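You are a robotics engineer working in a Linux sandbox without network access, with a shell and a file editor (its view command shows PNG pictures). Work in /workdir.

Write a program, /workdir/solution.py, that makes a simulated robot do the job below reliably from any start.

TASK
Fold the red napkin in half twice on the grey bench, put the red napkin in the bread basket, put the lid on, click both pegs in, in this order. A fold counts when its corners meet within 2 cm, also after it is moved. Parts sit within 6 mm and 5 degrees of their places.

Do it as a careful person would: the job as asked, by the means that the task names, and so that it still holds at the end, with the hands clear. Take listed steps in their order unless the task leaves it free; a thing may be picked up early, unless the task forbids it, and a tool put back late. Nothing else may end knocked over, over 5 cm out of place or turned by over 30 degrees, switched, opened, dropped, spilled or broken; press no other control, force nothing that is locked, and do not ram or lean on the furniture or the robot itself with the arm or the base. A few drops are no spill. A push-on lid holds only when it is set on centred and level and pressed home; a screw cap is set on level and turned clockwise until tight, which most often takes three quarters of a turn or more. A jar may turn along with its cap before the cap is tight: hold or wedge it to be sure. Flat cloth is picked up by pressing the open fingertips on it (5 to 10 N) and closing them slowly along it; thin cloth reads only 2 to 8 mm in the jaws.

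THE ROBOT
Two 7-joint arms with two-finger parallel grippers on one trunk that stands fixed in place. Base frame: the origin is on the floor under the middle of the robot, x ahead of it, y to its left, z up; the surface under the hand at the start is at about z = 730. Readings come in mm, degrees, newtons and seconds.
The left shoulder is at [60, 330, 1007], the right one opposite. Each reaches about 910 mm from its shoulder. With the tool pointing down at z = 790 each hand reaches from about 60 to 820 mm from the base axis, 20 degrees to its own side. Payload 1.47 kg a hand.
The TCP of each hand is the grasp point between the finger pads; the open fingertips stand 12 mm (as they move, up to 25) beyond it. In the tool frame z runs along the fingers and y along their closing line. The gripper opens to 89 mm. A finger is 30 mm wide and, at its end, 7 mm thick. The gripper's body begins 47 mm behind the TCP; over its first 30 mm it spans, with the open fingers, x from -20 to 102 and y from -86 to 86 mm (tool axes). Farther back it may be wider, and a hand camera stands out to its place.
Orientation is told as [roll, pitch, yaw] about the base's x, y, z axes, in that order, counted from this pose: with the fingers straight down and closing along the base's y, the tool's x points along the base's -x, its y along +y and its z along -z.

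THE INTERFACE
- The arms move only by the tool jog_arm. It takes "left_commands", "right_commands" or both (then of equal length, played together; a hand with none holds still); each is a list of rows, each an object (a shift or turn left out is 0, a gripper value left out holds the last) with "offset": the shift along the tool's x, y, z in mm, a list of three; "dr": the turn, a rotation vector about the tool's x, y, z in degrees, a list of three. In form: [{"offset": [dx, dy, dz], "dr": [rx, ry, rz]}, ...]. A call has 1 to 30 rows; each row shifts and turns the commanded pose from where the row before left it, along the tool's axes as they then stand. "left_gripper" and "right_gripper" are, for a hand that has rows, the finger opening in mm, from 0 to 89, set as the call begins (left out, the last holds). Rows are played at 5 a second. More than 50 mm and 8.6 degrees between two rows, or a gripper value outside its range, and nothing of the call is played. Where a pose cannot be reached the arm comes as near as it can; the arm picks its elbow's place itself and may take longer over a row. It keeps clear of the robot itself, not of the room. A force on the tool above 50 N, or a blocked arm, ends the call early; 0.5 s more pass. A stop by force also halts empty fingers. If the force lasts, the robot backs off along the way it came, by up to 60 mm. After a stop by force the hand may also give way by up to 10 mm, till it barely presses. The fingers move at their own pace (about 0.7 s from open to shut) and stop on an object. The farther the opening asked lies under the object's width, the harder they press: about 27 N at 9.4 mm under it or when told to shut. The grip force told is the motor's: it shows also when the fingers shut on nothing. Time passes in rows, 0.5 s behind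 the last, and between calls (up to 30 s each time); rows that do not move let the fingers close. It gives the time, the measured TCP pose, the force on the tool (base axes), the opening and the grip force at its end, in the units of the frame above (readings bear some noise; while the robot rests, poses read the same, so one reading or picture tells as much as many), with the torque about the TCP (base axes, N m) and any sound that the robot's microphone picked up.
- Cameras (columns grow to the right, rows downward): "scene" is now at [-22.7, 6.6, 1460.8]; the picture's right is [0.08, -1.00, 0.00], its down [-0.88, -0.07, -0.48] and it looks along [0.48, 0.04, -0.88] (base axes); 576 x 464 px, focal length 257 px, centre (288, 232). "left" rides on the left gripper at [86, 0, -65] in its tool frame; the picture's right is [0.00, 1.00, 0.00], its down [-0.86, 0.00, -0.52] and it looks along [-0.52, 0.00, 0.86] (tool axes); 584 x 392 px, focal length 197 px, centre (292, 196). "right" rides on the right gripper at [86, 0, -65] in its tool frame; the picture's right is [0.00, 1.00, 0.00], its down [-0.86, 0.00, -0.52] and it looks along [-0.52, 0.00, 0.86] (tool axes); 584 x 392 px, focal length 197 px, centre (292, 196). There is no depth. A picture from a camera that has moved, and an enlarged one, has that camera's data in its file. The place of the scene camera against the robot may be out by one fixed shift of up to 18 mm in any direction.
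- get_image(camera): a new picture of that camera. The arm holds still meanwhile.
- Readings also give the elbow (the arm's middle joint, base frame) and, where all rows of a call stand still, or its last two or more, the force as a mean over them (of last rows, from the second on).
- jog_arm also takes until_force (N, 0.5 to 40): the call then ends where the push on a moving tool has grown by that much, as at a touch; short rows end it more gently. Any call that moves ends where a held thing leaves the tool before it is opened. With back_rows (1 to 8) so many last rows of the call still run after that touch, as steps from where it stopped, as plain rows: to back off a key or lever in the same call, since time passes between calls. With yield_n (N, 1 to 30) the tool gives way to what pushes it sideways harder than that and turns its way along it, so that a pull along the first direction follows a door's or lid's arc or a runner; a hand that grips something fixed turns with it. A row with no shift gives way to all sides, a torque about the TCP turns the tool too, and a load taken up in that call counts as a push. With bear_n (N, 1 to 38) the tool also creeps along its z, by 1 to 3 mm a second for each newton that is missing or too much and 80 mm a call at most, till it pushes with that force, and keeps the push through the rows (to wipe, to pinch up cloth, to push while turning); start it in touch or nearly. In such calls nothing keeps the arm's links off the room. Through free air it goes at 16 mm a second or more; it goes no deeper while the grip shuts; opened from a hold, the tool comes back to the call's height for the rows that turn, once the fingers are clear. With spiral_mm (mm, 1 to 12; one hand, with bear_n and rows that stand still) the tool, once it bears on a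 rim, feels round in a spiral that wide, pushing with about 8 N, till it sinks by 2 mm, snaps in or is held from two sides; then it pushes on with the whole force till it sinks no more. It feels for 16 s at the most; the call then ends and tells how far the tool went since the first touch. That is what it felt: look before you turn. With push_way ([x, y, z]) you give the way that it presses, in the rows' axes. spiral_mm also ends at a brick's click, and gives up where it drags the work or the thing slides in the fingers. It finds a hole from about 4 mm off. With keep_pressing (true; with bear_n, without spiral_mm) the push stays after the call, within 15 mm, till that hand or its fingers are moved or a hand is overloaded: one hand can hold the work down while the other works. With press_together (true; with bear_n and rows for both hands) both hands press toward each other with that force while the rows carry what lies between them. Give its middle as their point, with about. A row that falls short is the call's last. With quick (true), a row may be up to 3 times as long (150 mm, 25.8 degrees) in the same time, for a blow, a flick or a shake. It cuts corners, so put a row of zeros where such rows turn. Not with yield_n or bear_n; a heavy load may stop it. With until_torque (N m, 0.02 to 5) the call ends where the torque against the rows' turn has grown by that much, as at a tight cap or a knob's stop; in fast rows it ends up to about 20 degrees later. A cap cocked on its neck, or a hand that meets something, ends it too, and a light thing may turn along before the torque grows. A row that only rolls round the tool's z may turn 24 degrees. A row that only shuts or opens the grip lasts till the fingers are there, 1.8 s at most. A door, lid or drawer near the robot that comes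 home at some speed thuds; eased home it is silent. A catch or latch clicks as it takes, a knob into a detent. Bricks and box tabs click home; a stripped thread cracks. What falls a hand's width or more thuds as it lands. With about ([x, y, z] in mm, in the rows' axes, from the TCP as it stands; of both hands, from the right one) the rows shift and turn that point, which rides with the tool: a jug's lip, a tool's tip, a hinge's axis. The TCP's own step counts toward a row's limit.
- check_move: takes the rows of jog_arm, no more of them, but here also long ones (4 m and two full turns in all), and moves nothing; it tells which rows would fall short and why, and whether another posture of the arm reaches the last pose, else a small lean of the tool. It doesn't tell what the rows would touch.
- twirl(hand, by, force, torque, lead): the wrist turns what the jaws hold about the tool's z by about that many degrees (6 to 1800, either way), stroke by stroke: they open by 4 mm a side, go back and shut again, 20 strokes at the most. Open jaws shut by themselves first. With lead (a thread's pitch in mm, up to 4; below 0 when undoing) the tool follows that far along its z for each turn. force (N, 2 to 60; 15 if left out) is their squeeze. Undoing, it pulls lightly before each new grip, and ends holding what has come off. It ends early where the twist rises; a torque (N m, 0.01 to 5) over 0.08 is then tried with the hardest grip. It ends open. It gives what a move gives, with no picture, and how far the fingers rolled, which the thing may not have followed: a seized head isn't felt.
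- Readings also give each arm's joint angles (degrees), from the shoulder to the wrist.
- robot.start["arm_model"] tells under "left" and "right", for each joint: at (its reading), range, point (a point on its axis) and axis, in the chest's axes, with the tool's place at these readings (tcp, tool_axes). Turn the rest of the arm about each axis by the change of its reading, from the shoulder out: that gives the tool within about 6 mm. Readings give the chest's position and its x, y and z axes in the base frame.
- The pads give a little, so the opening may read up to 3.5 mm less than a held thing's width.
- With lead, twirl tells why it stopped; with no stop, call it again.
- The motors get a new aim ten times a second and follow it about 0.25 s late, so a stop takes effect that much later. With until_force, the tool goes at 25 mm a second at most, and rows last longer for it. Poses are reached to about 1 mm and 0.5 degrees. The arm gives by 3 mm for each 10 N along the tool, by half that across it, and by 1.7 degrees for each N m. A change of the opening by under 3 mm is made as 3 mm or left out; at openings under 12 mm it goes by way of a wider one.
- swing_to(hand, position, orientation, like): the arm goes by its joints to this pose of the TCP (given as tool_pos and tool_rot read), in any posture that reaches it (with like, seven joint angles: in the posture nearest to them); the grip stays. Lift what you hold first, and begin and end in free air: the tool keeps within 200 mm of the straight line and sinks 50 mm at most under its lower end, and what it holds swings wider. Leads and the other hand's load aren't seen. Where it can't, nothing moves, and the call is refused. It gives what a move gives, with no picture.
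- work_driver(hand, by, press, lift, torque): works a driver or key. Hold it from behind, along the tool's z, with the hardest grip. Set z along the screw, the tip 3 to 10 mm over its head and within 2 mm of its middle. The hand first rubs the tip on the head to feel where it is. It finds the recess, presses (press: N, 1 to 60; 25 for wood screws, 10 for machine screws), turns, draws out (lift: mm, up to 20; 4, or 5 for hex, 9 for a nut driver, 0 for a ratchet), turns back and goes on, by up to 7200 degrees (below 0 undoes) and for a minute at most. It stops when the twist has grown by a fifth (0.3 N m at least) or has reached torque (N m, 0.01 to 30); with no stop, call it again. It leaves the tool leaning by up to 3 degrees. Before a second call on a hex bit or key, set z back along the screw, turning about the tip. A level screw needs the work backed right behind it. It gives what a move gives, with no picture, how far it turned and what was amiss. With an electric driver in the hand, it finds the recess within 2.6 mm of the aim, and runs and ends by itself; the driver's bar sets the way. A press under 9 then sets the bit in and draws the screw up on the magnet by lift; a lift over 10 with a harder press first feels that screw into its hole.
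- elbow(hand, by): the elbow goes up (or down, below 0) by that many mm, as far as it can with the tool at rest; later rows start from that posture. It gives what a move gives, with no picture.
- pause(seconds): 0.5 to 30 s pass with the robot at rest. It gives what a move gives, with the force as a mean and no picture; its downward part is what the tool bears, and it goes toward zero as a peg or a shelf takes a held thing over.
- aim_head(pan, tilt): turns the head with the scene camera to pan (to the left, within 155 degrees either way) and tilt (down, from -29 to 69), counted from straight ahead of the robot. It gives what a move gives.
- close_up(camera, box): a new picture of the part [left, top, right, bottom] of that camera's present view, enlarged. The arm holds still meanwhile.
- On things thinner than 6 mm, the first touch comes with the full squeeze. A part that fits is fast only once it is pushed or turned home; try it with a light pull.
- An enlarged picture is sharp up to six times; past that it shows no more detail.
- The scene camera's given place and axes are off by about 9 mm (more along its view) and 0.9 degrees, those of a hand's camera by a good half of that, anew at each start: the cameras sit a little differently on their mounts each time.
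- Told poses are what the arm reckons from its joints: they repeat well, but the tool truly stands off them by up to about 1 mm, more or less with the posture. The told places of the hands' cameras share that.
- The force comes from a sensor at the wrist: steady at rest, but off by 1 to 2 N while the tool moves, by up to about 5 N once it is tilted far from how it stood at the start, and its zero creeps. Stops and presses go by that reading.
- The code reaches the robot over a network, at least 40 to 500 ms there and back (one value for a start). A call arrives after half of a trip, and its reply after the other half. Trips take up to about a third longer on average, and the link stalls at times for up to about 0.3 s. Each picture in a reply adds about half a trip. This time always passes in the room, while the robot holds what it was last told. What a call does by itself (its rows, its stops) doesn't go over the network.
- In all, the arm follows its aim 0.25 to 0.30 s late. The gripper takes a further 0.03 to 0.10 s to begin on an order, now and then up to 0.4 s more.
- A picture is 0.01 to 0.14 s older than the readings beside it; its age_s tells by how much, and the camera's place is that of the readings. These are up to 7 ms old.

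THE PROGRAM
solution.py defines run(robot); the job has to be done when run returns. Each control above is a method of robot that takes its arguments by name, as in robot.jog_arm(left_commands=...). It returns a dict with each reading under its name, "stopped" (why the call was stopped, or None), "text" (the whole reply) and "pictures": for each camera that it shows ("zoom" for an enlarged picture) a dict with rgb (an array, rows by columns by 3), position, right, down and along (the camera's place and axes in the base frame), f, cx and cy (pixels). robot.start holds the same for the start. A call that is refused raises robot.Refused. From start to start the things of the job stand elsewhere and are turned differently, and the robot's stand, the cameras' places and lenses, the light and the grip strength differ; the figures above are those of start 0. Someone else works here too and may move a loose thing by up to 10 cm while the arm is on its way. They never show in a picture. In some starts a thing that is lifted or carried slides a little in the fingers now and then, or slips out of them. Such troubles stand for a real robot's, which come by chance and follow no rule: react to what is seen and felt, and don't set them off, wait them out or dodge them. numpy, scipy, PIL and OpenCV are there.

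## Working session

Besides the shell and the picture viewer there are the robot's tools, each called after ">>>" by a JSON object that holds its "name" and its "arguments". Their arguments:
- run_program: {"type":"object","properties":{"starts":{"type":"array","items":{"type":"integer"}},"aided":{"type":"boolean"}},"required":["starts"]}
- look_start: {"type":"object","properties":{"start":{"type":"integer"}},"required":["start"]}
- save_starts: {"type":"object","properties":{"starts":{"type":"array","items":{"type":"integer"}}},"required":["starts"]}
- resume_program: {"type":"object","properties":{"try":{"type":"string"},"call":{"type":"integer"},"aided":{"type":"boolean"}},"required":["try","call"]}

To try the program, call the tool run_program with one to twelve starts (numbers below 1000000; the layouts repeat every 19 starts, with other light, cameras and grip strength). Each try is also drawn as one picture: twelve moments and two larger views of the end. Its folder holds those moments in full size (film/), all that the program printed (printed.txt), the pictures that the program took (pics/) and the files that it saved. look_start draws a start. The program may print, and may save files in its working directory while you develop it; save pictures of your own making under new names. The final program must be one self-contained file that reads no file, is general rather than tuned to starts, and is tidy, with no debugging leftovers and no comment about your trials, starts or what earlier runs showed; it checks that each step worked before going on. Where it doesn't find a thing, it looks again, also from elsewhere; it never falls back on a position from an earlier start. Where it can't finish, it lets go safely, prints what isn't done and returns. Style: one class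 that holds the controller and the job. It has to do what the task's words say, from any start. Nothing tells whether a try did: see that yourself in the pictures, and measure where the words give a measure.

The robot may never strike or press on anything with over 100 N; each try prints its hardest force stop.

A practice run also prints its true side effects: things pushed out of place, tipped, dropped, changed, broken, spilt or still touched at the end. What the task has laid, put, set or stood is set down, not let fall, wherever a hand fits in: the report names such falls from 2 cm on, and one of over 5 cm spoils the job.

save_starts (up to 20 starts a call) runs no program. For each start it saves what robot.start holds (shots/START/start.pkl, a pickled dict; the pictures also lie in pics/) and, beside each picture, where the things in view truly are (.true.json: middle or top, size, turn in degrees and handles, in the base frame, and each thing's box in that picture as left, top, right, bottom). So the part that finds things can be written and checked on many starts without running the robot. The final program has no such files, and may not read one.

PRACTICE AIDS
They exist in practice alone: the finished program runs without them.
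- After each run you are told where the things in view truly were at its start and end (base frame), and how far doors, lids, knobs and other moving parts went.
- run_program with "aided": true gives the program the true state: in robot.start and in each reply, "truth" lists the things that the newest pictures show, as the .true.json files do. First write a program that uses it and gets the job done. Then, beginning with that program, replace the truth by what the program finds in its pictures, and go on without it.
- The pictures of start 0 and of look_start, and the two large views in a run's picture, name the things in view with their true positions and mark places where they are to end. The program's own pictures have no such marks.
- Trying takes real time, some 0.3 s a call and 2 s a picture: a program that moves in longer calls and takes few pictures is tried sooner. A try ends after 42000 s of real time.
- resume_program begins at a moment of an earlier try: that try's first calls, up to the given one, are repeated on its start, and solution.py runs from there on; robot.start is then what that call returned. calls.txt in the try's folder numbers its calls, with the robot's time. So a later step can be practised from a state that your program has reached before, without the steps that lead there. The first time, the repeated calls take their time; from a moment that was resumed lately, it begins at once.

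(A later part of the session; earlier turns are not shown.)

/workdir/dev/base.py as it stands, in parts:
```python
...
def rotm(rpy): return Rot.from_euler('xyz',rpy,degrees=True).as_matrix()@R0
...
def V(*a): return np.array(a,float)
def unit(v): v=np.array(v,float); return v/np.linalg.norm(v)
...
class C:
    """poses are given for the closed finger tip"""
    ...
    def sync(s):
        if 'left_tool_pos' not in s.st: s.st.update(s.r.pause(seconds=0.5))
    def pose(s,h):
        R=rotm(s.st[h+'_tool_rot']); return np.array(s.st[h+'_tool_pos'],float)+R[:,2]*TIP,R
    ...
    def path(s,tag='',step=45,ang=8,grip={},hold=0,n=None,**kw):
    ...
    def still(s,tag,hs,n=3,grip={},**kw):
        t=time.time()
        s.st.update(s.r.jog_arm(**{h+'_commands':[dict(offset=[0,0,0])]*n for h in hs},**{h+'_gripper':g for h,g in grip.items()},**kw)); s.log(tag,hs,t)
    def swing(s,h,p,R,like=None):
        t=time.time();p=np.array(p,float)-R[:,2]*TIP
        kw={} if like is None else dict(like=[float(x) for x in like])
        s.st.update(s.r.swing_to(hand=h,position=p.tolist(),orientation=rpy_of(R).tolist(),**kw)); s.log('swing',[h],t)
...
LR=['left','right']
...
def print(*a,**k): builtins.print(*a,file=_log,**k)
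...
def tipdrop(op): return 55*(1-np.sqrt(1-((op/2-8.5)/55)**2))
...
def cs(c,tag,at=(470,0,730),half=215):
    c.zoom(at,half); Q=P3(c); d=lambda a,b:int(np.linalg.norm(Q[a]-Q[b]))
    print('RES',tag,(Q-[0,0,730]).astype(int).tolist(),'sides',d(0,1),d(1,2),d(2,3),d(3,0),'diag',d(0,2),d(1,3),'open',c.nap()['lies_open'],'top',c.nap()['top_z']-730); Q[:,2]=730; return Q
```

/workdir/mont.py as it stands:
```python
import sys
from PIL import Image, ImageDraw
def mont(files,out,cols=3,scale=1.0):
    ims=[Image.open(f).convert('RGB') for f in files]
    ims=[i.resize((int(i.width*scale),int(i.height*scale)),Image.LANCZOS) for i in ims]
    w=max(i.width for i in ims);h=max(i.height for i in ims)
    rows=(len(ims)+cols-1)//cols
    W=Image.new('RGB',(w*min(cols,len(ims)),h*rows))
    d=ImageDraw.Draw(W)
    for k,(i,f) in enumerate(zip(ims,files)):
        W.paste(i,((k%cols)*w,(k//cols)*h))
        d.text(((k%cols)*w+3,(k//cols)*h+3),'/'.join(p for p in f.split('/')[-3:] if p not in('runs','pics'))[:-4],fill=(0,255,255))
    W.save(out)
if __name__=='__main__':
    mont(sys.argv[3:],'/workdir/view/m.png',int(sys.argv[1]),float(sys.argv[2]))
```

>>> {"name": "resume_program", "arguments": {"try": "018_start171", "call": 64, "aided": true}}

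```text
start 171: the program ran to its end; ended at 137 s after 15 calls; force stops 0; side effects: none; picture: runs/023_start171/film.png
truly, at the start (base frame, mm): red napkin middle [426.0, 38.0, 750.0], its own corners [[520.0, 85.0, 731.0], [451.0, -18.0, 731.0], [446.0, -89.0, 735.0], [336.0, 157.0, 731.0]], 30% lying open; grey bench top [475.0, 40.0, 730.0], turned -90.0 degrees; bread basket top [450.0, -345.0, 734.0], turned -55.0 degrees; bread basket middle [450.0, -345.0, 757.0], turned -55.0 degrees; woven basket lid middle [383.0, 411.0, 757.0], turned -104.0 degrees; red lid peg middle [394.0, 187.0, 740.0], turned 7.0 degrees; red lid peg middle [235.0, 171.0, 740.0], turned -21.0 degrees
truly, at the end (base frame, mm): red napkin middle [448.0, -336.0, 748.0], its own corners [[390.0, -281.0, 735.0], [384.0, -311.0, 735.0], [361.0, -303.0, 735.0], [395.0, -282.0, 735.0]], 15% lying open; grey bench top [475.0, 40.0, 730.0], turned -90.0 degrees; bread basket top [450.0, -345.0, 734.0], turned -55.0 degrees; bread basket middle [450.0, -345.0, 757.0], turned -55.0 degrees; woven basket lid middle [383.0, 411.0, 757.0], turned -104.0 degrees; red lid peg middle [392.0, 203.0, 741.0], turned 97.0 degrees; red lid peg middle [234.0, 169.0, 741.0], turned -110.0 degrees
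```

```bash
cd /workdir; grep -E "RES|Error|2026|>" runs/023*/log.txt | cut -c1-170;  python3 mont.py 3 .75 $(ls runs/023*/pics/*zoom.png | tail -6)
```

```text
Mon Dec 28 19:48:27 2026
RES [324.  -68.7 731.1] 3.9 28.3
RES pinched [[275, 2, 2], [266, -7, 3], [270, -6, 4], [276, 3, 1]] sides 12 4 11 1 diag 9 14 open 0.17 top 42.0
RES hang [[307, 0, 89], [295, -13, 83], [293, -5, 94], [313, -5, 85]] sides 18 13 21 8 diag 15 19 open 0.08 top 170.0
RES before [[390, -283, 14], [387, -301, 8], [381, -296, 20], [396, -285, 10]] sides 19 14 21 7 diag 16 18 open 0.09 top 96.0
RES in [[390, -283, 5], [384, -311, 5], [365, -306, 16], [395, -283, 5]] sides 28 22 39 5 diag 35 30 open 0.13 top 59.0
RES end [[390, -281, 5], [384, -311, 5], [361, -303, 5], [395, -282, 5]] sides 30 24 39 5 diag 36 31 open 0.15 top 53.0
Mon Dec 28 19:51:25 2026
```

View /workdir/view/m.png

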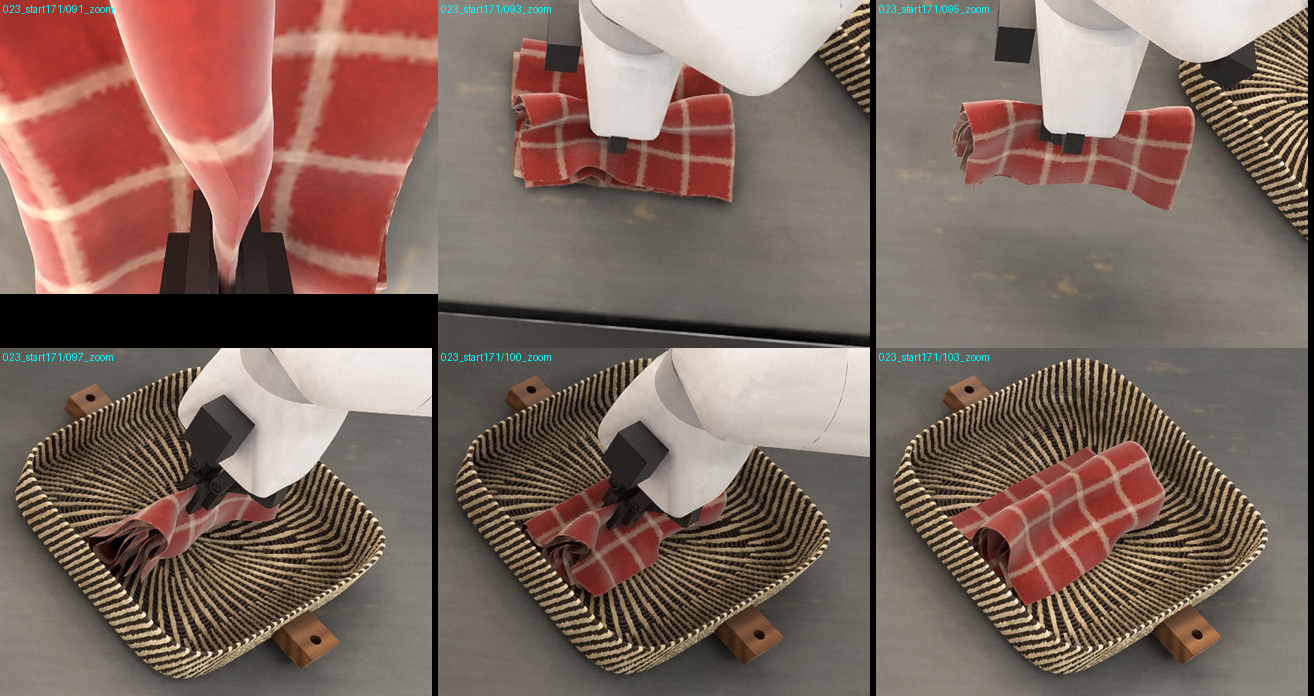

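```bash
cd /workdir; cat > dev/e19.py <<'E'
def main(robot):
    c=C(robot); c.sync(); print(time.ctime())
    h='right'; R=rotm([0,0,90]); op=80
    p=V(408-14-op/2,-70,730)
    c.path('above',right=[(p+UP*70,R),(p+UP*2,R)],grip={h:op})
    c.still('touch',[h],4,bear_n=12);robot.close_up(camera='right',box=[172,130,412,290])
    c.still('close',[h],1,grip={h:0},bear_n=12); robot.close_up(camera='right',box=[172,130,412,290]); print('RES',c.pose(h)[0],c.st['right_opening'],c.st['right_finger_force'])
    cs(c,'pinched',(300,-86,730),130)
    c.path('lift',right=[(p+V(-30,0,60),R),(p+V(-40,0,160),R)],step=25,hold=2); cs(c,'hang',(320,-86,830),130)
    B=V(450,-345,730); R=rotm([0,0,35]); d=V(np.cos(np.radians(-55)),np.sin(np.radians(-55)),0); n=np.cross(UP,d)
    R=rotm([0,0,125]);d=V(np.cos(np.radians(35)),np.sin(np.radians(35)),0); n=np.cross(UP,d)
    way=lambda w:[(B+n*16+d*s+UP*z,R) for s,z in w]
    c.path('over',right=way([(-170,160),(-170,100)]),hold=1)
    c.path('in',right=way([(-120,75),(-80,70)]),step=25); cs(c,'rim',B-d*60+UP*50,150)
    c.path('in',right=way([(-35,45),(10,16),(10,10)]),step=20); cs(c,'in',B+UP*20,150)
    c.still('open',[h],1,grip={h:85}); robot.close_up(camera='right',box=[172,130,412,290])
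    c.path('off',right=way([(10,90)])+[(V(300,-450,950),R)]); cs(c,'end',B+UP*20,150)
    print(time.ctime())
E
cat dev/base.py dev/e19.py > solution.py
```

```text
(no output)
```

>>> {"name": "resume_program", "arguments": {"try": "018_start171", "call": 64, "aided": true}}

```text
start 171: the program ran to its end; ended at 140 s after 18 calls; force stops 0; side effects: none; picture: runs/024_start171/film.png
truly, at the start (base frame, mm): red napkin middle [426.0, 38.0, 750.0], its own corners [[520.0, 85.0, 731.0], [451.0, -18.0, 731.0], [446.0, -89.0, 735.0], [336.0, 157.0, 731.0]], 30% lying open; grey bench top [475.0, 40.0, 730.0], turned -90.0 degrees; bread basket top [450.0, -345.0, 734.0], turned -55.0 degrees; bread basket middle [450.0, -345.0, 757.0], turned -55.0 degrees; woven basket lid middle [383.0, 411.0, 757.0], turned -104.0 degrees; red lid peg middle [394.0, 187.0, 740.0], turned 7.0 degrees; red lid peg middle [235.0, 171.0, 740.0], turned -21.0 degrees
truly, at the end (base frame, mm): red napkin middle [436.0, -344.0, 745.0], its own corners [[337.0, -318.0, 735.0], [337.0, -321.0, 741.0], [338.0, -311.0, 742.0], [341.0, -325.0, 735.0]], 19% lying open; grey bench top [475.0, 40.0, 730.0], turned -90.0 degrees; bread basket top [450.0, -345.0, 734.0], turned -55.0 degrees; bread basket middle [450.0, -345.0, 757.0], turned -55.0 degrees; woven basket lid middle [383.0, 411.0, 757.0], turned -104.0 degrees; red lid peg middle [392.0, 203.0, 741.0], turned 97.0 degrees; red lid peg middle [234.0, 169.0, 741.0], turned -110.0 degrees
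```

```bash
cd /workdir; grep -E "RES|Error|2026|>" runs/024*/log.txt | cut -c1-170;  python3 mont.py 4 .62 $(ls runs/024*/pics/*zoom.png | tail -8)
```

```text
Mon Dec 28 19:52:25 2026
RES [357.1747597  -67.16940891 731.20095192] 4.5 13.2
RES pinched [[270, 1, 1], [268, -3, 9], [285, -31, 5], [277, 0, 1]] sides 9 33 32 7 diag 35 12 open 0.17 top 48.0
RES hang [[308, -6, 64], [293, -13, 64], [295, -21, 87], [318, -15, 65]] sides 16 24 32 13 diag 30 25 open 0.1 top 191.0
RES rim [[285, -359, 24], [273, -367, 35], [288, -368, 51], [288, -370, 24]] sides 18 21 27 11 diag 28 18 open 0.15 top 110.0
RES in [[339, -317, 5], [340, -321, 15], [359, -319, 10], [343, -324, 5]] sides 10 19 17 8 diag 20 10 open 0.16 top 55.0
RES end [[337, -318, 5], [337, -321, 11], [338, -311, 12], [341, -325, 5]] sides 6 10 15 8 diag 9 8 open 0.19 top 48.0
Mon Dec 28 19:55:51 2026
```

View /workdir/view/m.png

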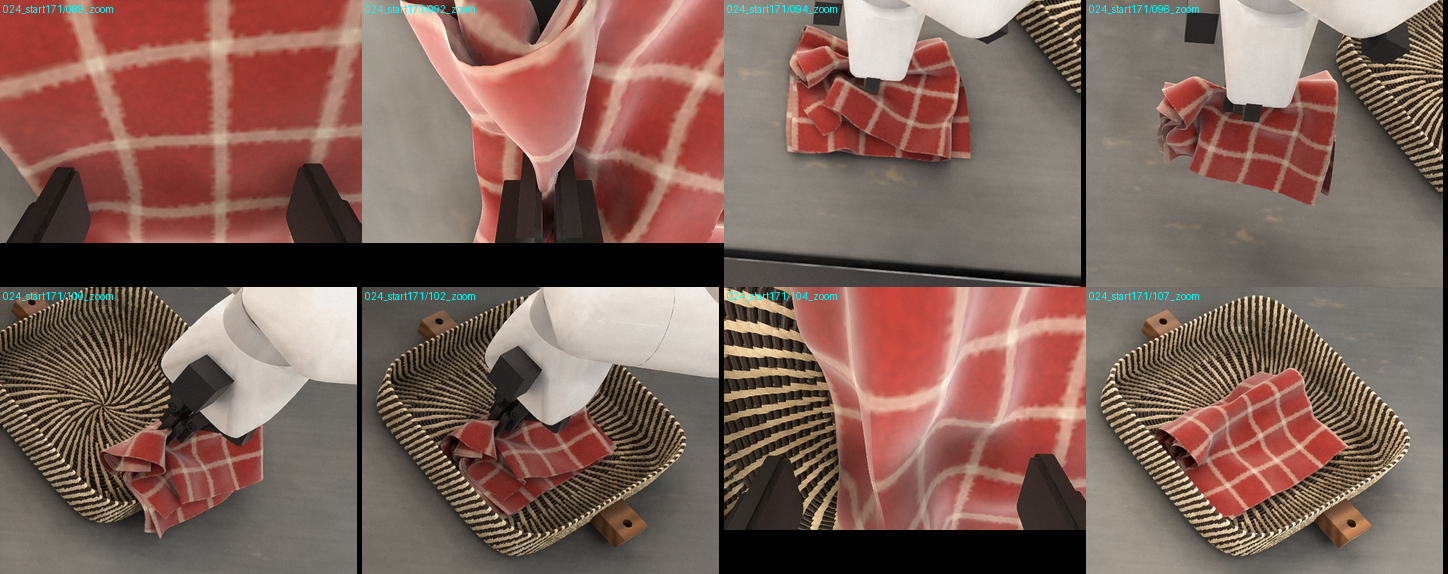

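```bash
cd /workdir; cat >> dev/base.py <<'E'
def unpinch(c,hs,ops=(20,45,65,85),f=5,d=None):
    for k,g in enumerate(ops):
        prev=c.st[hs[0]+'_opening']; dz=tipdrop(max(g,17))-tipdrop(max(prev,17))
        sh=V(0,0,0) if d is None else d*(g-prev)/2
        if k==0: c.path('un',**{h:(c.pose(h)[0]+sh,None) for h in hs},n=1,grip={h:g for h in hs})
        else:
            c.still('bear',hs,2,bear_n=f)
            c.path('un',**{h:(c.pose(h)[0]+sh-UP*(dz+1.5),None) for h in hs},n=1,grip={h:g for h in hs})
        print('RES un',g,[(c.pose(h)[0].round(1),c.st[h+'_ft_force']) for h in hs])
E
cat > dev/e20.py <<'E'
def main(robot):
    c=C(robot); c.sync(); print(time.ctime())
    h='right'; R=rotm([0,0,90]); op=85
    p=V(336,-66,730)
    c.path('above',right=[(p+UP*70,R),(p+UP*2,R)],grip={h:op})
    c.still('touch',[h],4,bear_n=12)
    c.still('close',[h],1,grip={h:0},bear_n=12); print('RES',c.pose(h)[0],c.st['right_opening'],c.st['right_finger_force'])
    cs(c,'pinched',(300,-86,730),130)
    c.path('lift',right=[(p+V(-10,0,60),R),(p+V(-10,0,140),R)],step=25,hold=2); cs(c,'hang',(320,-86,830),130)
    B=V(450,-345,734)
    R=rotm([0,0,125]);d=V(np.cos(np.radians(35)),np.sin(np.radians(35)),0); n=np.cross(UP,d)
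    way=lambda w:[(B+n*20+d*s+UP*z,R) for s,z in w]
    c.path('over',right=way([(-65,140),(-65,75)]),hold=1)
    c.path('in',right=way([(-10,50),(45,36)]),step=20); cs(c,'drag',B+UP*20,130)
    c.path('in',right=way([(38,22),(18,6)]),step=15); cs(c,'in',B+UP*20,130)
    unpinch(c,[h]); robot.close_up(camera='right',box=[172,130,412,290])
    c.path('off',right=way([(18,90)])+[(V(300,-450,950),R)]); cs(c,'end',B+UP*20,130)
    print(time.ctime())
E
cat dev/base.py dev/e20.py > solution.py
```

```text
(no output)
```

>>> {"name": "resume_program", "arguments": {"try": "018_start171", "call": 64, "aided": true}}

```text
start 171: the program ran to its end; ended at 149 s after 22 calls; force stops 0; side effects: none; picture: runs/025_start171/film.png
truly, at the start (base frame, mm): red napkin middle [426.0, 38.0, 750.0], its own corners [[520.0, 85.0, 731.0], [451.0, -18.0, 731.0], [446.0, -89.0, 735.0], [336.0, 157.0, 731.0]], 30% lying open; grey bench top [475.0, 40.0, 730.0], turned -90.0 degrees; bread basket top [450.0, -345.0, 734.0], turned -55.0 degrees; bread basket middle [450.0, -345.0, 757.0], turned -55.0 degrees; woven basket lid middle [383.0, 411.0, 757.0], turned -104.0 degrees; red lid peg middle [394.0, 187.0, 740.0], turned 7.0 degrees; red lid peg middle [235.0, 171.0, 740.0], turned -21.0 degrees
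truly, at the end (base frame, mm): red napkin middle [464.0, -323.0, 743.0], its own corners [[369.0, -285.0, 735.0], [365.0, -295.0, 737.0], [361.0, -300.0, 737.0], [375.0, -294.0, 735.0]], 21% lying open; grey bench top [475.0, 40.0, 730.0], turned -90.0 degrees; bread basket top [450.0, -345.0, 734.0], turned -55.0 degrees; bread basket middle [450.0, -345.0, 757.0], turned -55.0 degrees; woven basket lid middle [383.0, 411.0, 757.0], turned -104.0 degrees; red lid peg middle [392.0, 203.0, 741.0], turned 97.0 degrees; red lid peg middle [234.0, 169.0, 741.0], turned -110.0 degrees
```

```bash
cd /workdir; grep -E "RES|Error|2026|>" runs/025*/log.txt | cut -c1-170;  python3 mont.py 3 .72 $(ls runs/025*/pics/*zoom.png | tail -6)
```

```text
Mon Dec 28 19:56:55 2026
RES [339.61839151 -64.76948685 731.2012946 ] 5.7 5.9
RES pinched [[269, 0, 2], [264, -9, 5], [269, -8, 5], [277, 2, 2]] sides 10 5 13 8 diag 8 17 open 0.17 top 43.0
RES hang [[303, 8, 79], [290, -7, 73], [285, 2, 84], [316, -8, 65]] sides 20 15 37 24 diag 19 27 open 0.09 top 169.0
RES drag [[397, -265, 5], [392, -274, 8], [393, -274, 9], [399, -279, 6]] sides 10 1 8 14 diag 10 8 open 0.13 top 76.0
RES in [[384, -275, 5], [381, -286, 9], [380, -291, 9], [389, -287, 6]] sides 12 5 10 13 diag 16 8 open 0.14 top 52.0
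RES un 20 [(array([ 455. , -318.9,  742.4]), [0.1, -0.2, 0.2])]
RES un 45 [(array([ 454.7, -318.9,  735.3]), [0.1, -0.2, 1.5])]
RES un 65 [(array([ 455.7, -318.4,  730.4]), [-0.7, -0.7, 7.0])]
RES un 85 [(array([ 455.3, -318.5,  724.8]), [-1.5, 0.1, 9.7])]
RES end [[369, -285, 5], [365, -295, 7], [361, -300, 7], [375, -294, 5]] sides 10 6 15 10 diag 17 10 open 0.21 top 43.0
Mon Dec 28 20:01:45 2026
```

View /workdir/view/m.png

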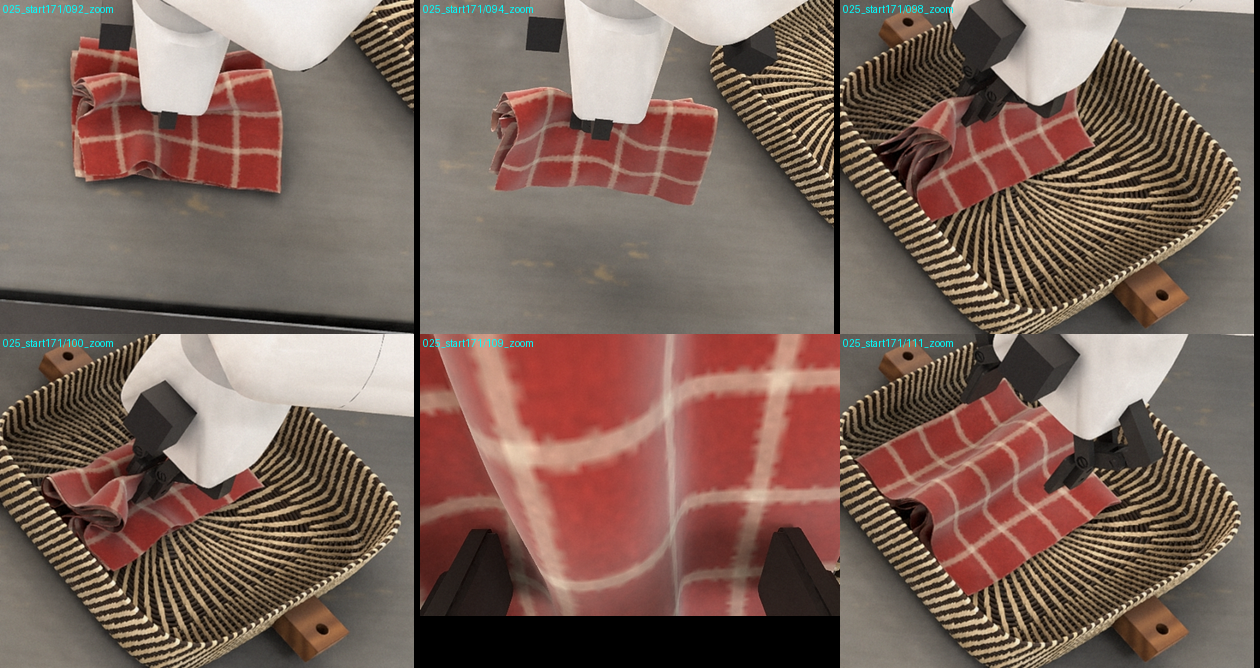

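```bash
cd /workdir; cat > dev/s1.py <<'E'
import pickle
def main(robot):
    c=C(robot); T=robot.start['truth']; out=[]
    def snap(tag,h,box=None):
        o=robot.get_image(camera=h) if box is None else robot.close_up(camera=h,box=box)
        p=dict(o['pictures'][h if box is None else 'zoom']); p['rgb']=cv2.imencode('.png',np.asarray(p['rgb'])[:,:,::-1])[1]
        out.append(dict(tag=tag,hand=h,pic=p,pos=c.st[h+'_tool_pos'],rot=c.st[h+'_tool_rot'],opening=c.st[h+'_opening'],truth=o.get('truth')))
        pickle.dump(out,open('data.pkl','wb'))
    def around(tag,h,p,half):
        R=rotm(c.st[h+'_tool_rot']); d=R.T@(np.array(p,float)-c.st[h+'_tool_pos'])-V(86,0,-65)
        z=d@V(-.516,0,.857); u=292+197*d[1]/z; v=196+197*(d@V(-.857,0,-.516))/z; r=max(33,197*half/z)
        snap(tag,h,[int(max(0,u-r*1.49)),int(max(0,v-r)),int(min(583,u+r*1.49)),int(min(391,v+r))])
    FB=[180,190,404,340]
    for h in LR: snap('fing',h,FB)
    Rl=rotm([0,0,270]); Rr=rotm([0,0,90])
    c.swing('left',[380,330,1080],rotm([0,0,200]),like=[5,-10,0,120,0,70,0])
    c.swing('right',[380,-330,1080],rotm([0,0,160]),like=[5,-10,0,120,0,70,0])
    c.path('v1',left=(V(440,480,1130),Rl),right=(V(440,-450,1130),Rr))
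    for h in LR:
        snap('wide',h); snap('wideL',h,[60,0,330,230]); snap('wideR',h,[254,0,524,230]); snap('fing',h,FB)
    c.path('v2',left=(V(480,130,1130),Rl))
    snap('mid','left'); snap('midZ','left',[130,0,454,217]); snap('fing','left',FB)
    get=lambda n:[t for t in T if t['name']==n and 'centre' in t]
    lid=V(*get('woven basket lid')[0]['centre']); bas=V(*get('bread basket')[0]['centre'])
    c.path('v3',left=(V(lid[0],lid[1]-10,1000),Rl),right=(V(min(bas[0],680),bas[1]+10,1020),Rr))
    around('lid','left',lid,190); around('basket','right',bas,190); snap('fing','right',FB)
    for t in get('red lid peg'):
        p=V(*t['centre']); q=p.copy(); q[2]=860; d=q-V(60,330,860); q-=unit(d)*max(0,np.linalg.norm(d)-660)
        c.path('v4',left=(q+V(0,-20,0),Rl)); around('peg','left',p,50)
    c.path('v5',left=(V(420,300,1000),Rl),right=(V(420,-300,1000),Rr))
    o=robot.get_image(camera='scene'); pickle.dump(dict(T=T,T2=o['truth']),open('truth.pkl','wb'))
E
cat dev/base.py dev/s1.py > solution.py
```

```text
(no output)
```

>>> {"name": "run_program", "arguments": {"starts": [20,21,22,23,24,25,26,27,28,29,30,31], "aided": true}}

```text
start 20: the program ran to its end; ended at 30 s after 27 calls; force stops 0; side effects: none; picture: runs/026_start20/film.png
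truly, at the start (base frame, mm): red napkin middle [487.0, -15.0, 752.0], its own corners [[581.0, 15.0, 745.0], [512.0, -66.0, 731.0], [494.0, -62.0, 778.0], [433.0, 114.0, 731.0]], 26% lying open; grey bench top [525.0, 40.0, 730.0], turned -90.0 degrees; bread basket top [464.0, -425.0, 734.0], turned -170.0 degrees; bread basket middle [464.0, -425.0, 757.0], turned -170.0 degrees; woven basket lid middle [439.0, 481.0, 757.0], turned -178.0 degrees; red lid peg middle [617.0, 142.0, 740.0], turned 132.0 degrees; red lid peg middle [373.0, 201.0, 740.0], turned 159.0 degrees
truly, at the end (base frame, mm): red napkin middle [487.0, -15.0, 752.0], its own corners [[581.0, 15.0, 745.0], [512.0, -66.0, 731.0], [494.0, -62.0, 778.0], [433.0, 114.0, 731.0]], 26% lying open; grey bench top [525.0, 40.0, 730.0], turned -90.0 degrees; bread basket top [464.0, -425.0, 734.0], turned -170.0 degrees; bread basket middle [464.0, -425.0, 757.0], turned -170.0 degrees; woven basket lid middle [439.0, 481.0, 757.0], turned -178.0 degrees; red lid peg middle [617.0, 142.0, 740.0], turned 132.0 degrees; red lid peg middle [373.0, 201.0, 740.0], turned 159.0 degrees

start 21: the program ran to its end; ended at 25 s after 27 calls; force stops 0; side effects: none; picture: runs/026_start21/film.png
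truly, at the start (base frame, mm): red napkin middle [526.0, -34.0, 748.0], its own corners [[641.0, 12.0, 734.0], [553.0, -87.0, 731.0], [552.0, -162.0, 749.0], [427.0, 89.0, 731.0]], 32% lying open; bread basket top [602.0, -346.0, 734.0], turned -153.0 degrees; bread basket middle [602.0, -346.0, 757.0], turned -153.0 degrees; woven basket lid middle [458.0, 342.0, 757.0], turned 16.0 degrees; red lid peg middle [607.0, 93.0, 740.0], turned 148.0 degrees; red lid peg middle [692.0, 43.0, 740.0], turned -157.0 degrees
truly, at the end (base frame, mm): red napkin middle [526.0, -34.0, 748.0], its own corners [[641.0, 12.0, 734.0], [553.0, -87.0, 731.0], [552.0, -162.0, 749.0], [427.0, 89.0, 731.0]], 32% lying open; grey bench top [575.0, -10.0, 730.0], turned -90.0 degrees; bread basket top [602.0, -346.0, 734.0], turned -153.0 degrees; bread basket middle [602.0, -346.0, 757.0], turned -153.0 degrees; woven basket lid middle [458.0, 342.0, 757.0], turned 16.0 degrees; red lid peg middle [607.0, 93.0, 740.0], turned 148.0 degrees; red lid peg middle [692.0, 43.0, 740.0], turned -157.0 degrees
truly, parts that move: second right window handle turns from 0 (shut) to 90 (open) degrees: 0 at the start, 0 to 0 on the way, 0 at the end

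start 22: the program ran to its end; ended at 21 s after 22 calls; force stops 1, the hardest at 50 N; side effects: none; picture: runs/026_start22/film.png
truly, at the start (base frame, mm): red napkin middle [404.0, 1.0, 751.0], its own corners [[472.0, 85.0, 732.0], [430.0, -34.0, 730.0], [445.0, -37.0, 731.0], [356.0, 54.0, 731.0]], 20% lying open; grey bench top [475.0, -10.0, 730.0], turned -90.0 degrees; bread basket top [458.0, -444.0, 734.0], turned 134.0 degrees; bread basket middle [458.0, -444.0, 757.0], turned 134.0 degrees; woven basket lid middle [377.0, 337.0, 757.0], turned -94.0 degrees; red lid peg middle [705.0, 162.0, 740.0], turned 73.0 degrees; red lid peg middle [691.0, 292.0, 740.0], turned 101.0 degrees
truly, at the end (base frame, mm): red napkin middle [404.0, 1.0, 751.0], its own corners [[472.0, 85.0, 732.0], [430.0, -34.0, 730.0], [445.0, -37.0, 731.0], [356.0, 54.0, 731.0]], 20% lying open; grey bench top [475.0, -10.0, 730.0], turned -90.0 degrees; bread basket top [458.0, -444.0, 734.0], turned 134.0 degrees; bread basket middle [458.0, -444.0, 757.0], turned 134.0 degrees; woven basket lid middle [377.0, 337.0, 757.0], turned -94.0 degrees; red lid peg middle [705.0, 162.0, 740.0], turned 73.0 degrees; red lid peg middle [691.0, 292.0, 740.0], turned 101.0 degrees
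ERR stopped in row 9 (left hand): the force on the tool passed its limit at 50 N (th

start 23: the program ran to its end; ended at 29 s after 27 calls; force stops 0; side effects: none; picture: runs/026_start23/film.png
truly, at the start (base frame, mm): red napkin middle [526.0, 38.0, 750.0], its own corners [[620.0, 85.0, 731.0], [551.0, -18.0, 731.0], [546.0, -89.0, 735.0], [436.0, 157.0, 731.0]], 30% lying open; grey bench top [575.0, 40.0, 730.0], turned -90.0 degrees; bread basket top [597.0, -228.0, 734.0], turned -92.0 degrees; bread basket middle [597.0, -228.0, 757.0], turned -92.0 degrees; woven basket lid middle [470.0, 400.0, 757.0], turned -95.0 degrees; red lid peg middle [524.0, 177.0, 740.0], turned -141.0 degrees; red lid peg middle [602.0, 145.0, 740.0], turned 126.0 degrees
truly, at the end (base frame, mm): red napkin middle [526.0, 38.0, 750.0], its own corners [[620.0, 85.0, 731.0], [551.0, -18.0, 731.0], [546.0, -89.0, 735.0], [436.0, 157.0, 731.0]], 30% lying open; grey bench top [575.0, 40.0, 730.0], turned -90.0 degrees; bread basket top [597.0, -228.0, 734.0], turned -92.0 degrees; bread basket middle [597.0, -228.0, 757.0], turned -92.0 degrees; woven basket lid middle [470.0, 400.0, 757.0], turned -95.0 degrees; red lid peg middle [524.0, 177.0, 740.0], turned -141.0 degrees; red lid peg middle [602.0, 145.0, 740.0], turned 126.0 degrees

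start 24: the program ran to its end; ended at 23 s after 27 calls; force stops 0; side effects: none; picture: runs/026_start24/film.png
truly, at the start (base frame, mm): red napkin middle [521.0, -2.0, 752.0], its own corners [[640.0, 37.0, 731.0], [553.0, -67.0, 731.0], [514.0, -139.0, 731.0], [433.0, 129.0, 731.0]], 32% lying open; grey bench top [625.0, -10.0, 730.0], turned -90.0 degrees; bread basket top [653.0, -404.0, 734.0], turned -131.0 degrees; bread basket middle [653.0, -404.0, 757.0], turned -131.0 degrees; woven basket lid middle [503.0, 380.0, 757.0], turned -88.0 degrees; red lid peg middle [751.0, 239.0, 740.0], turned -43.0 degrees; red lid peg middle [724.0, 111.0, 740.0], turned -176.0 degrees
truly, at the end (base frame, mm): red napkin middle [521.0, -2.0, 752.0], its own corners [[640.0, 37.0, 731.0], [553.0, -67.0, 731.0], [514.0, -139.0, 731.0], [433.0, 129.0, 731.0]], 32% lying open; grey bench top [625.0, -10.0, 730.0], turned -90.0 degrees; bread basket top [653.0, -404.0, 734.0], turned -131.0 degrees; bread basket middle [653.0, -404.0, 757.0], turned -131.0 degrees; woven basket lid middle [503.0, 380.0, 757.0], turned -88.0 degrees; red lid peg middle [751.0, 239.0, 740.0], turned -43.0 degrees; red lid peg middle [724.0, 111.0, 740.0], turned -176.0 degrees
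truly, parts that move: second right window handle turns from 0 (shut) to 90 (open) degrees: 0 at the start, 0 to 0 on the way, 0 at the end

start 25: the program ran to its end; ended at 28 s after 24 calls; force stops 1, the hardest at 50 N; side effects: none; picture: runs/026_start25/film.png
truly, at the start (base frame, mm): red napkin middle [458.0, 159.0, 755.0], its own corners [[562.0, 190.0, 732.0], [476.0, 106.0, 730.0], [470.0, 123.0, 753.0], [383.0, 271.0, 731.0]], 27% lying open; grey bench top [475.0, 140.0, 730.0], turned -90.0 degrees; bread basket top [446.0, -278.0, 734.0], turned 143.0 degrees; bread basket middle [446.0, -278.0, 757.0], turned 143.0 degrees; woven basket lid middle [339.0, 449.0, 757.0], turned 6.0 degrees; red lid peg middle [582.0, 475.0, 740.0], turned 138.0 degrees; red lid peg middle [682.0, 176.0, 740.0], turned -163.0 degrees
truly, at the end (base frame, mm): red napkin middle [458.0, 159.0, 755.0], its own corners [[562.0, 190.0, 732.0], [476.0, 106.0, 730.0], [470.0, 123.0, 753.0], [383.0, 271.0, 731.0]], 27% lying open; grey bench top [475.0, 140.0, 730.0], turned -90.0 degrees; bread basket top [446.0, -278.0, 734.0], turned 143.0 degrees; bread basket middle [446.0, -278.0, 757.0], turned 143.0 degrees; woven basket lid middle [339.0, 449.0, 757.0], turned 6.0 degrees; red lid peg middle [582.0, 475.0, 740.0], turned 138.0 degrees; red lid peg middle [682.0, 176.0, 740.0], turned -163.0 degrees
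truly, parts that move: second left window handle turns from 0 (shut) to 90 (open) degrees: 0 at the start, 0 to 0 on the way, 0 at the end
ERR stopped in row 8 (left hand): the force on the tool passed its limit at 50 N (th

start 26: the program ran to its end; ended at 23 s after 24 calls; force stops 1, the hardest at 50 N; side effects: none; picture: runs/026_start26/film.png
truly, at the start (base frame, mm): red napkin middle [433.0, 115.0, 750.0], its own corners [[538.0, 172.0, 735.0], [468.0, 65.0, 731.0], [461.0, 59.0, 758.0], [303.0, 229.0, 731.0]], 31% lying open; grey bench top [525.0, 140.0, 730.0], turned -90.0 degrees; bread basket top [569.0, -302.0, 734.0], turned -31.0 degrees; bread basket middle [569.0, -302.0, 757.0], turned -31.0 degrees; woven basket lid middle [417.0, 485.0, 757.0], turned 6.0 degrees; red lid peg middle [606.0, 457.0, 740.0], turned 66.0 degrees; red lid peg middle [790.0, 425.0, 740.0], turned -79.0 degrees
truly, at the end (base frame, mm): red napkin middle [433.0, 115.0, 750.0], its own corners [[538.0, 172.0, 735.0], [468.0, 65.0, 731.0], [461.0, 59.0, 758.0], [303.0, 229.0, 731.0]], 31% lying open; grey bench top [525.0, 140.0, 730.0], turned -90.0 degrees; bread basket top [569.0, -302.0, 734.0], turned -31.0 degrees; bread basket middle [569.0, -302.0, 757.0], turned -31.0 degrees; woven basket lid middle [417.0, 485.0, 757.0], turned 6.0 degrees; red lid peg middle [606.0, 457.0, 740.0], turned 66.0 degrees; red lid peg middle [790.0, 425.0, 740.0], turned -79.0 degrees
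ERR stopped in row 3 (left hand): the force on the tool passed its limit at 50 N (th

start 27: the program ran to its end; ended at 29 s after 27 calls; force stops 0; side effects: none; picture: runs/026_start27/film.png
truly, at the start (base frame, mm): red napkin middle [694.0, -37.0, 753.0], its own corners [[778.0, 8.0, 731.0], [728.0, -110.0, 731.0], [712.0, -175.0, 731.0], [622.0, 50.0, 731.0]], 30% lying open; grey bench top [725.0, -60.0, 730.0], turned -90.0 degrees; bread basket top [651.0, -429.0, 734.0], turned -115.0 degrees; bread basket middle [651.0, -429.0, 757.0], turned -115.0 degrees; woven basket lid middle [683.0, 369.0, 757.0], turned 31.0 degrees; red lid peg middle [723.0, 25.0, 740.0], turned -171.0 degrees; red lid peg middle [647.0, 99.0, 740.0], turned 36.0 degrees
truly, at the end (base frame, mm): red napkin middle [694.0, -37.0, 753.0], its own corners [[778.0, 8.0, 731.0], [728.0, -110.0, 731.0], [712.0, -175.0, 731.0], [622.0, 50.0, 731.0]], 30% lying open; grey bench top [725.0, -60.0, 730.0], turned -90.0 degrees; bread basket top [651.0, -429.0, 734.0], turned -115.0 degrees; bread basket middle [651.0, -429.0, 757.0], turned -115.0 degrees; woven basket lid middle [683.0, 369.0, 757.0], turned 31.0 degrees; red lid peg middle [723.0, 25.0, 740.0], turned -171.0 degrees; red lid peg middle [647.0, 99.0, 740.0], turned 36.0 degrees

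start 28: the program ran to its end; ended at 26 s after 27 calls; force stops 0; side effects: none; picture: runs/026_start28/film.png
truly, at the start (base frame, mm): red napkin middle [446.0, 128.0, 751.0], its own corners [[553.0, 190.0, 738.0], [494.0, 74.0, 731.0], [505.0, 88.0, 750.0], [309.0, 195.0, 731.0]], 28% lying open; grey bench top [475.0, 140.0, 730.0], turned -90.0 degrees; bread basket top [379.0, -209.0, 734.0], turned -9.0 degrees; bread basket middle [379.0, -209.0, 757.0], turned -9.0 degrees; woven basket lid middle [397.0, 599.0, 757.0], turned -107.0 degrees; red lid peg middle [365.0, 352.0, 740.0], turned 22.0 degrees; red lid peg middle [260.0, 217.0, 740.0], turned 82.0 degrees
truly, at the end (base frame, mm): red napkin middle [446.0, 128.0, 751.0], its own corners [[553.0, 190.0, 738.0], [494.0, 74.0, 731.0], [505.0, 88.0, 750.0], [309.0, 195.0, 731.0]], 28% lying open; grey bench top [475.0, 140.0, 730.0], turned -90.0 degrees; bread basket top [379.0, -209.0, 734.0], turned -9.0 degrees; bread basket middle [379.0, -209.0, 757.0], turned -9.0 degrees; woven basket lid middle [397.0, 599.0, 757.0], turned -107.0 degrees; red lid peg middle [365.0, 352.0, 740.0], turned 22.0 degrees; red lid peg middle [260.0, 217.0, 740.0], turned 82.0 degrees

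start 29: the program ran to its end; ended at 31 s after 27 calls; force stops 0; side effects: none; picture: runs/026_start29/film.png
truly, at the start (base frame, mm): red napkin middle [500.0, -1.0, 751.0], its own corners [[588.0, 59.0, 731.0], [526.0, -45.0, 731.0], [488.0, -45.0, 767.0], [422.0, 116.0, 731.0]], 28% lying open; grey bench top [525.0, 40.0, 730.0], turned -90.0 degrees; bread basket top [584.0, -372.0, 734.0], turned -115.0 degrees; bread basket middle [584.0, -372.0, 757.0], turned -115.0 degrees; woven basket lid middle [422.0, 401.0, 757.0], turned -99.0 degrees; red lid peg middle [373.0, 209.0, 740.0], turned 10.0 degrees; red lid peg middle [665.0, 147.0, 740.0], turned 152.0 degrees
truly, at the end (base frame, mm): red napkin middle [500.0, -1.0, 751.0], its own corners [[588.0, 59.0, 731.0], [526.0, -45.0, 731.0], [488.0, -45.0, 767.0], [422.0, 116.0, 731.0]], 28% lying open; grey bench top [525.0, 40.0, 730.0], turned -90.0 degrees; bread basket top [584.0, -372.0, 734.0], turned -115.0 degrees; bread basket middle [584.0, -372.0, 757.0], turned -115.0 degrees; woven basket lid middle [422.0, 401.0, 757.0], turned -99.0 degrees; red lid peg middle [373.0, 209.0, 740.0], turned 10.0 degrees; red lid peg middle [665.0, 147.0, 740.0], turned 152.0 degrees
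truly, parts that move: second right window handle turns from 0 (shut) to 90 (open) degrees: 0 at the start, 0 to 0 on the way, 0 at the end

start 30: the program ran to its end; ended at 27 s after 27 calls; force stops 0; side effects: none; picture: runs/026_start30/film.png
truly, at the start (base frame, mm): red napkin middle [569.0, 9.0, 754.0], its own corners [[657.0, 98.0, 736.0], [614.0, -18.0, 731.0], [642.0, -4.0, 777.0], [515.0, 84.0, 731.0]], 22% lying open; bread basket top [631.0, -361.0, 734.0], turned 3.0 degrees; bread basket middle [631.0, -361.0, 757.0], turned 3.0 degrees; woven basket lid middle [511.0, 324.0, 757.0], turned -88.0 degrees; red lid peg middle [732.0, 328.0, 740.0], turned 2.0 degrees; red lid peg middle [820.0, 224.0, 740.0], turned 75.0 degrees
truly, at the end (base frame, mm): red napkin middle [569.0, 9.0, 754.0], its own corners [[657.0, 98.0, 736.0], [614.0, -18.0, 731.0], [642.0, -4.0, 777.0], [515.0, 84.0, 731.0]], 22% lying open; bread basket top [631.0, -361.0, 734.0], turned 3.0 degrees; bread basket middle [631.0, -361.0, 757.0], turned 3.0 degrees; woven basket lid middle [511.0, 324.0, 757.0], turned -88.0 degrees; red lid peg middle [732.0, 328.0, 740.0], turned 2.0 degrees; red lid peg middle [820.0, 224.0, 740.0], turned 75.0 degrees

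start 31: the program ran to its end; ended at 28 s after 27 calls; force stops 0; side effects: none; picture: runs/026_start31/film.png
truly, at the start (base frame, mm): red napkin middle [487.0, 25.0, 752.0], its own corners [[596.0, 49.0, 731.0], [514.0, -28.0, 731.0], [513.0, -47.0, 752.0], [441.0, 119.0, 731.0]], 25% lying open; grey bench top [525.0, 40.0, 730.0], turned -90.0 degrees; bread basket top [549.0, -293.0, 734.0], turned -135.0 degrees; bread basket middle [549.0, -293.0, 757.0], turned -135.0 degrees; woven basket lid middle [550.0, 480.0, 757.0], turned -76.0 degrees; red lid peg middle [314.0, 85.0, 740.0], turned -36.0 degrees; red lid peg middle [293.0, 251.0, 740.0], turned 140.0 degrees
truly, at the end (base frame, mm): red napkin middle [487.0, 25.0, 752.0], its own corners [[596.0, 49.0, 731.0], [514.0, -28.0, 731.0], [513.0, -47.0, 752.0], [441.0, 119.0, 731.0]], 25% lying open; grey bench top [525.0, 40.0, 730.0], turned -90.0 degrees; bread basket top [549.0, -293.0, 734.0], turned -135.0 degrees; bread basket middle [549.0, -293.0, 757.0], turned -135.0 degrees; woven basket lid middle [550.0, 480.0, 757.0], turned -76.0 degrees; red lid peg middle [314.0, 85.0, 740.0], turned -36.0 degrees; red lid peg middle [293.0, 251.0, 740.0], turned 140.0 degrees
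```

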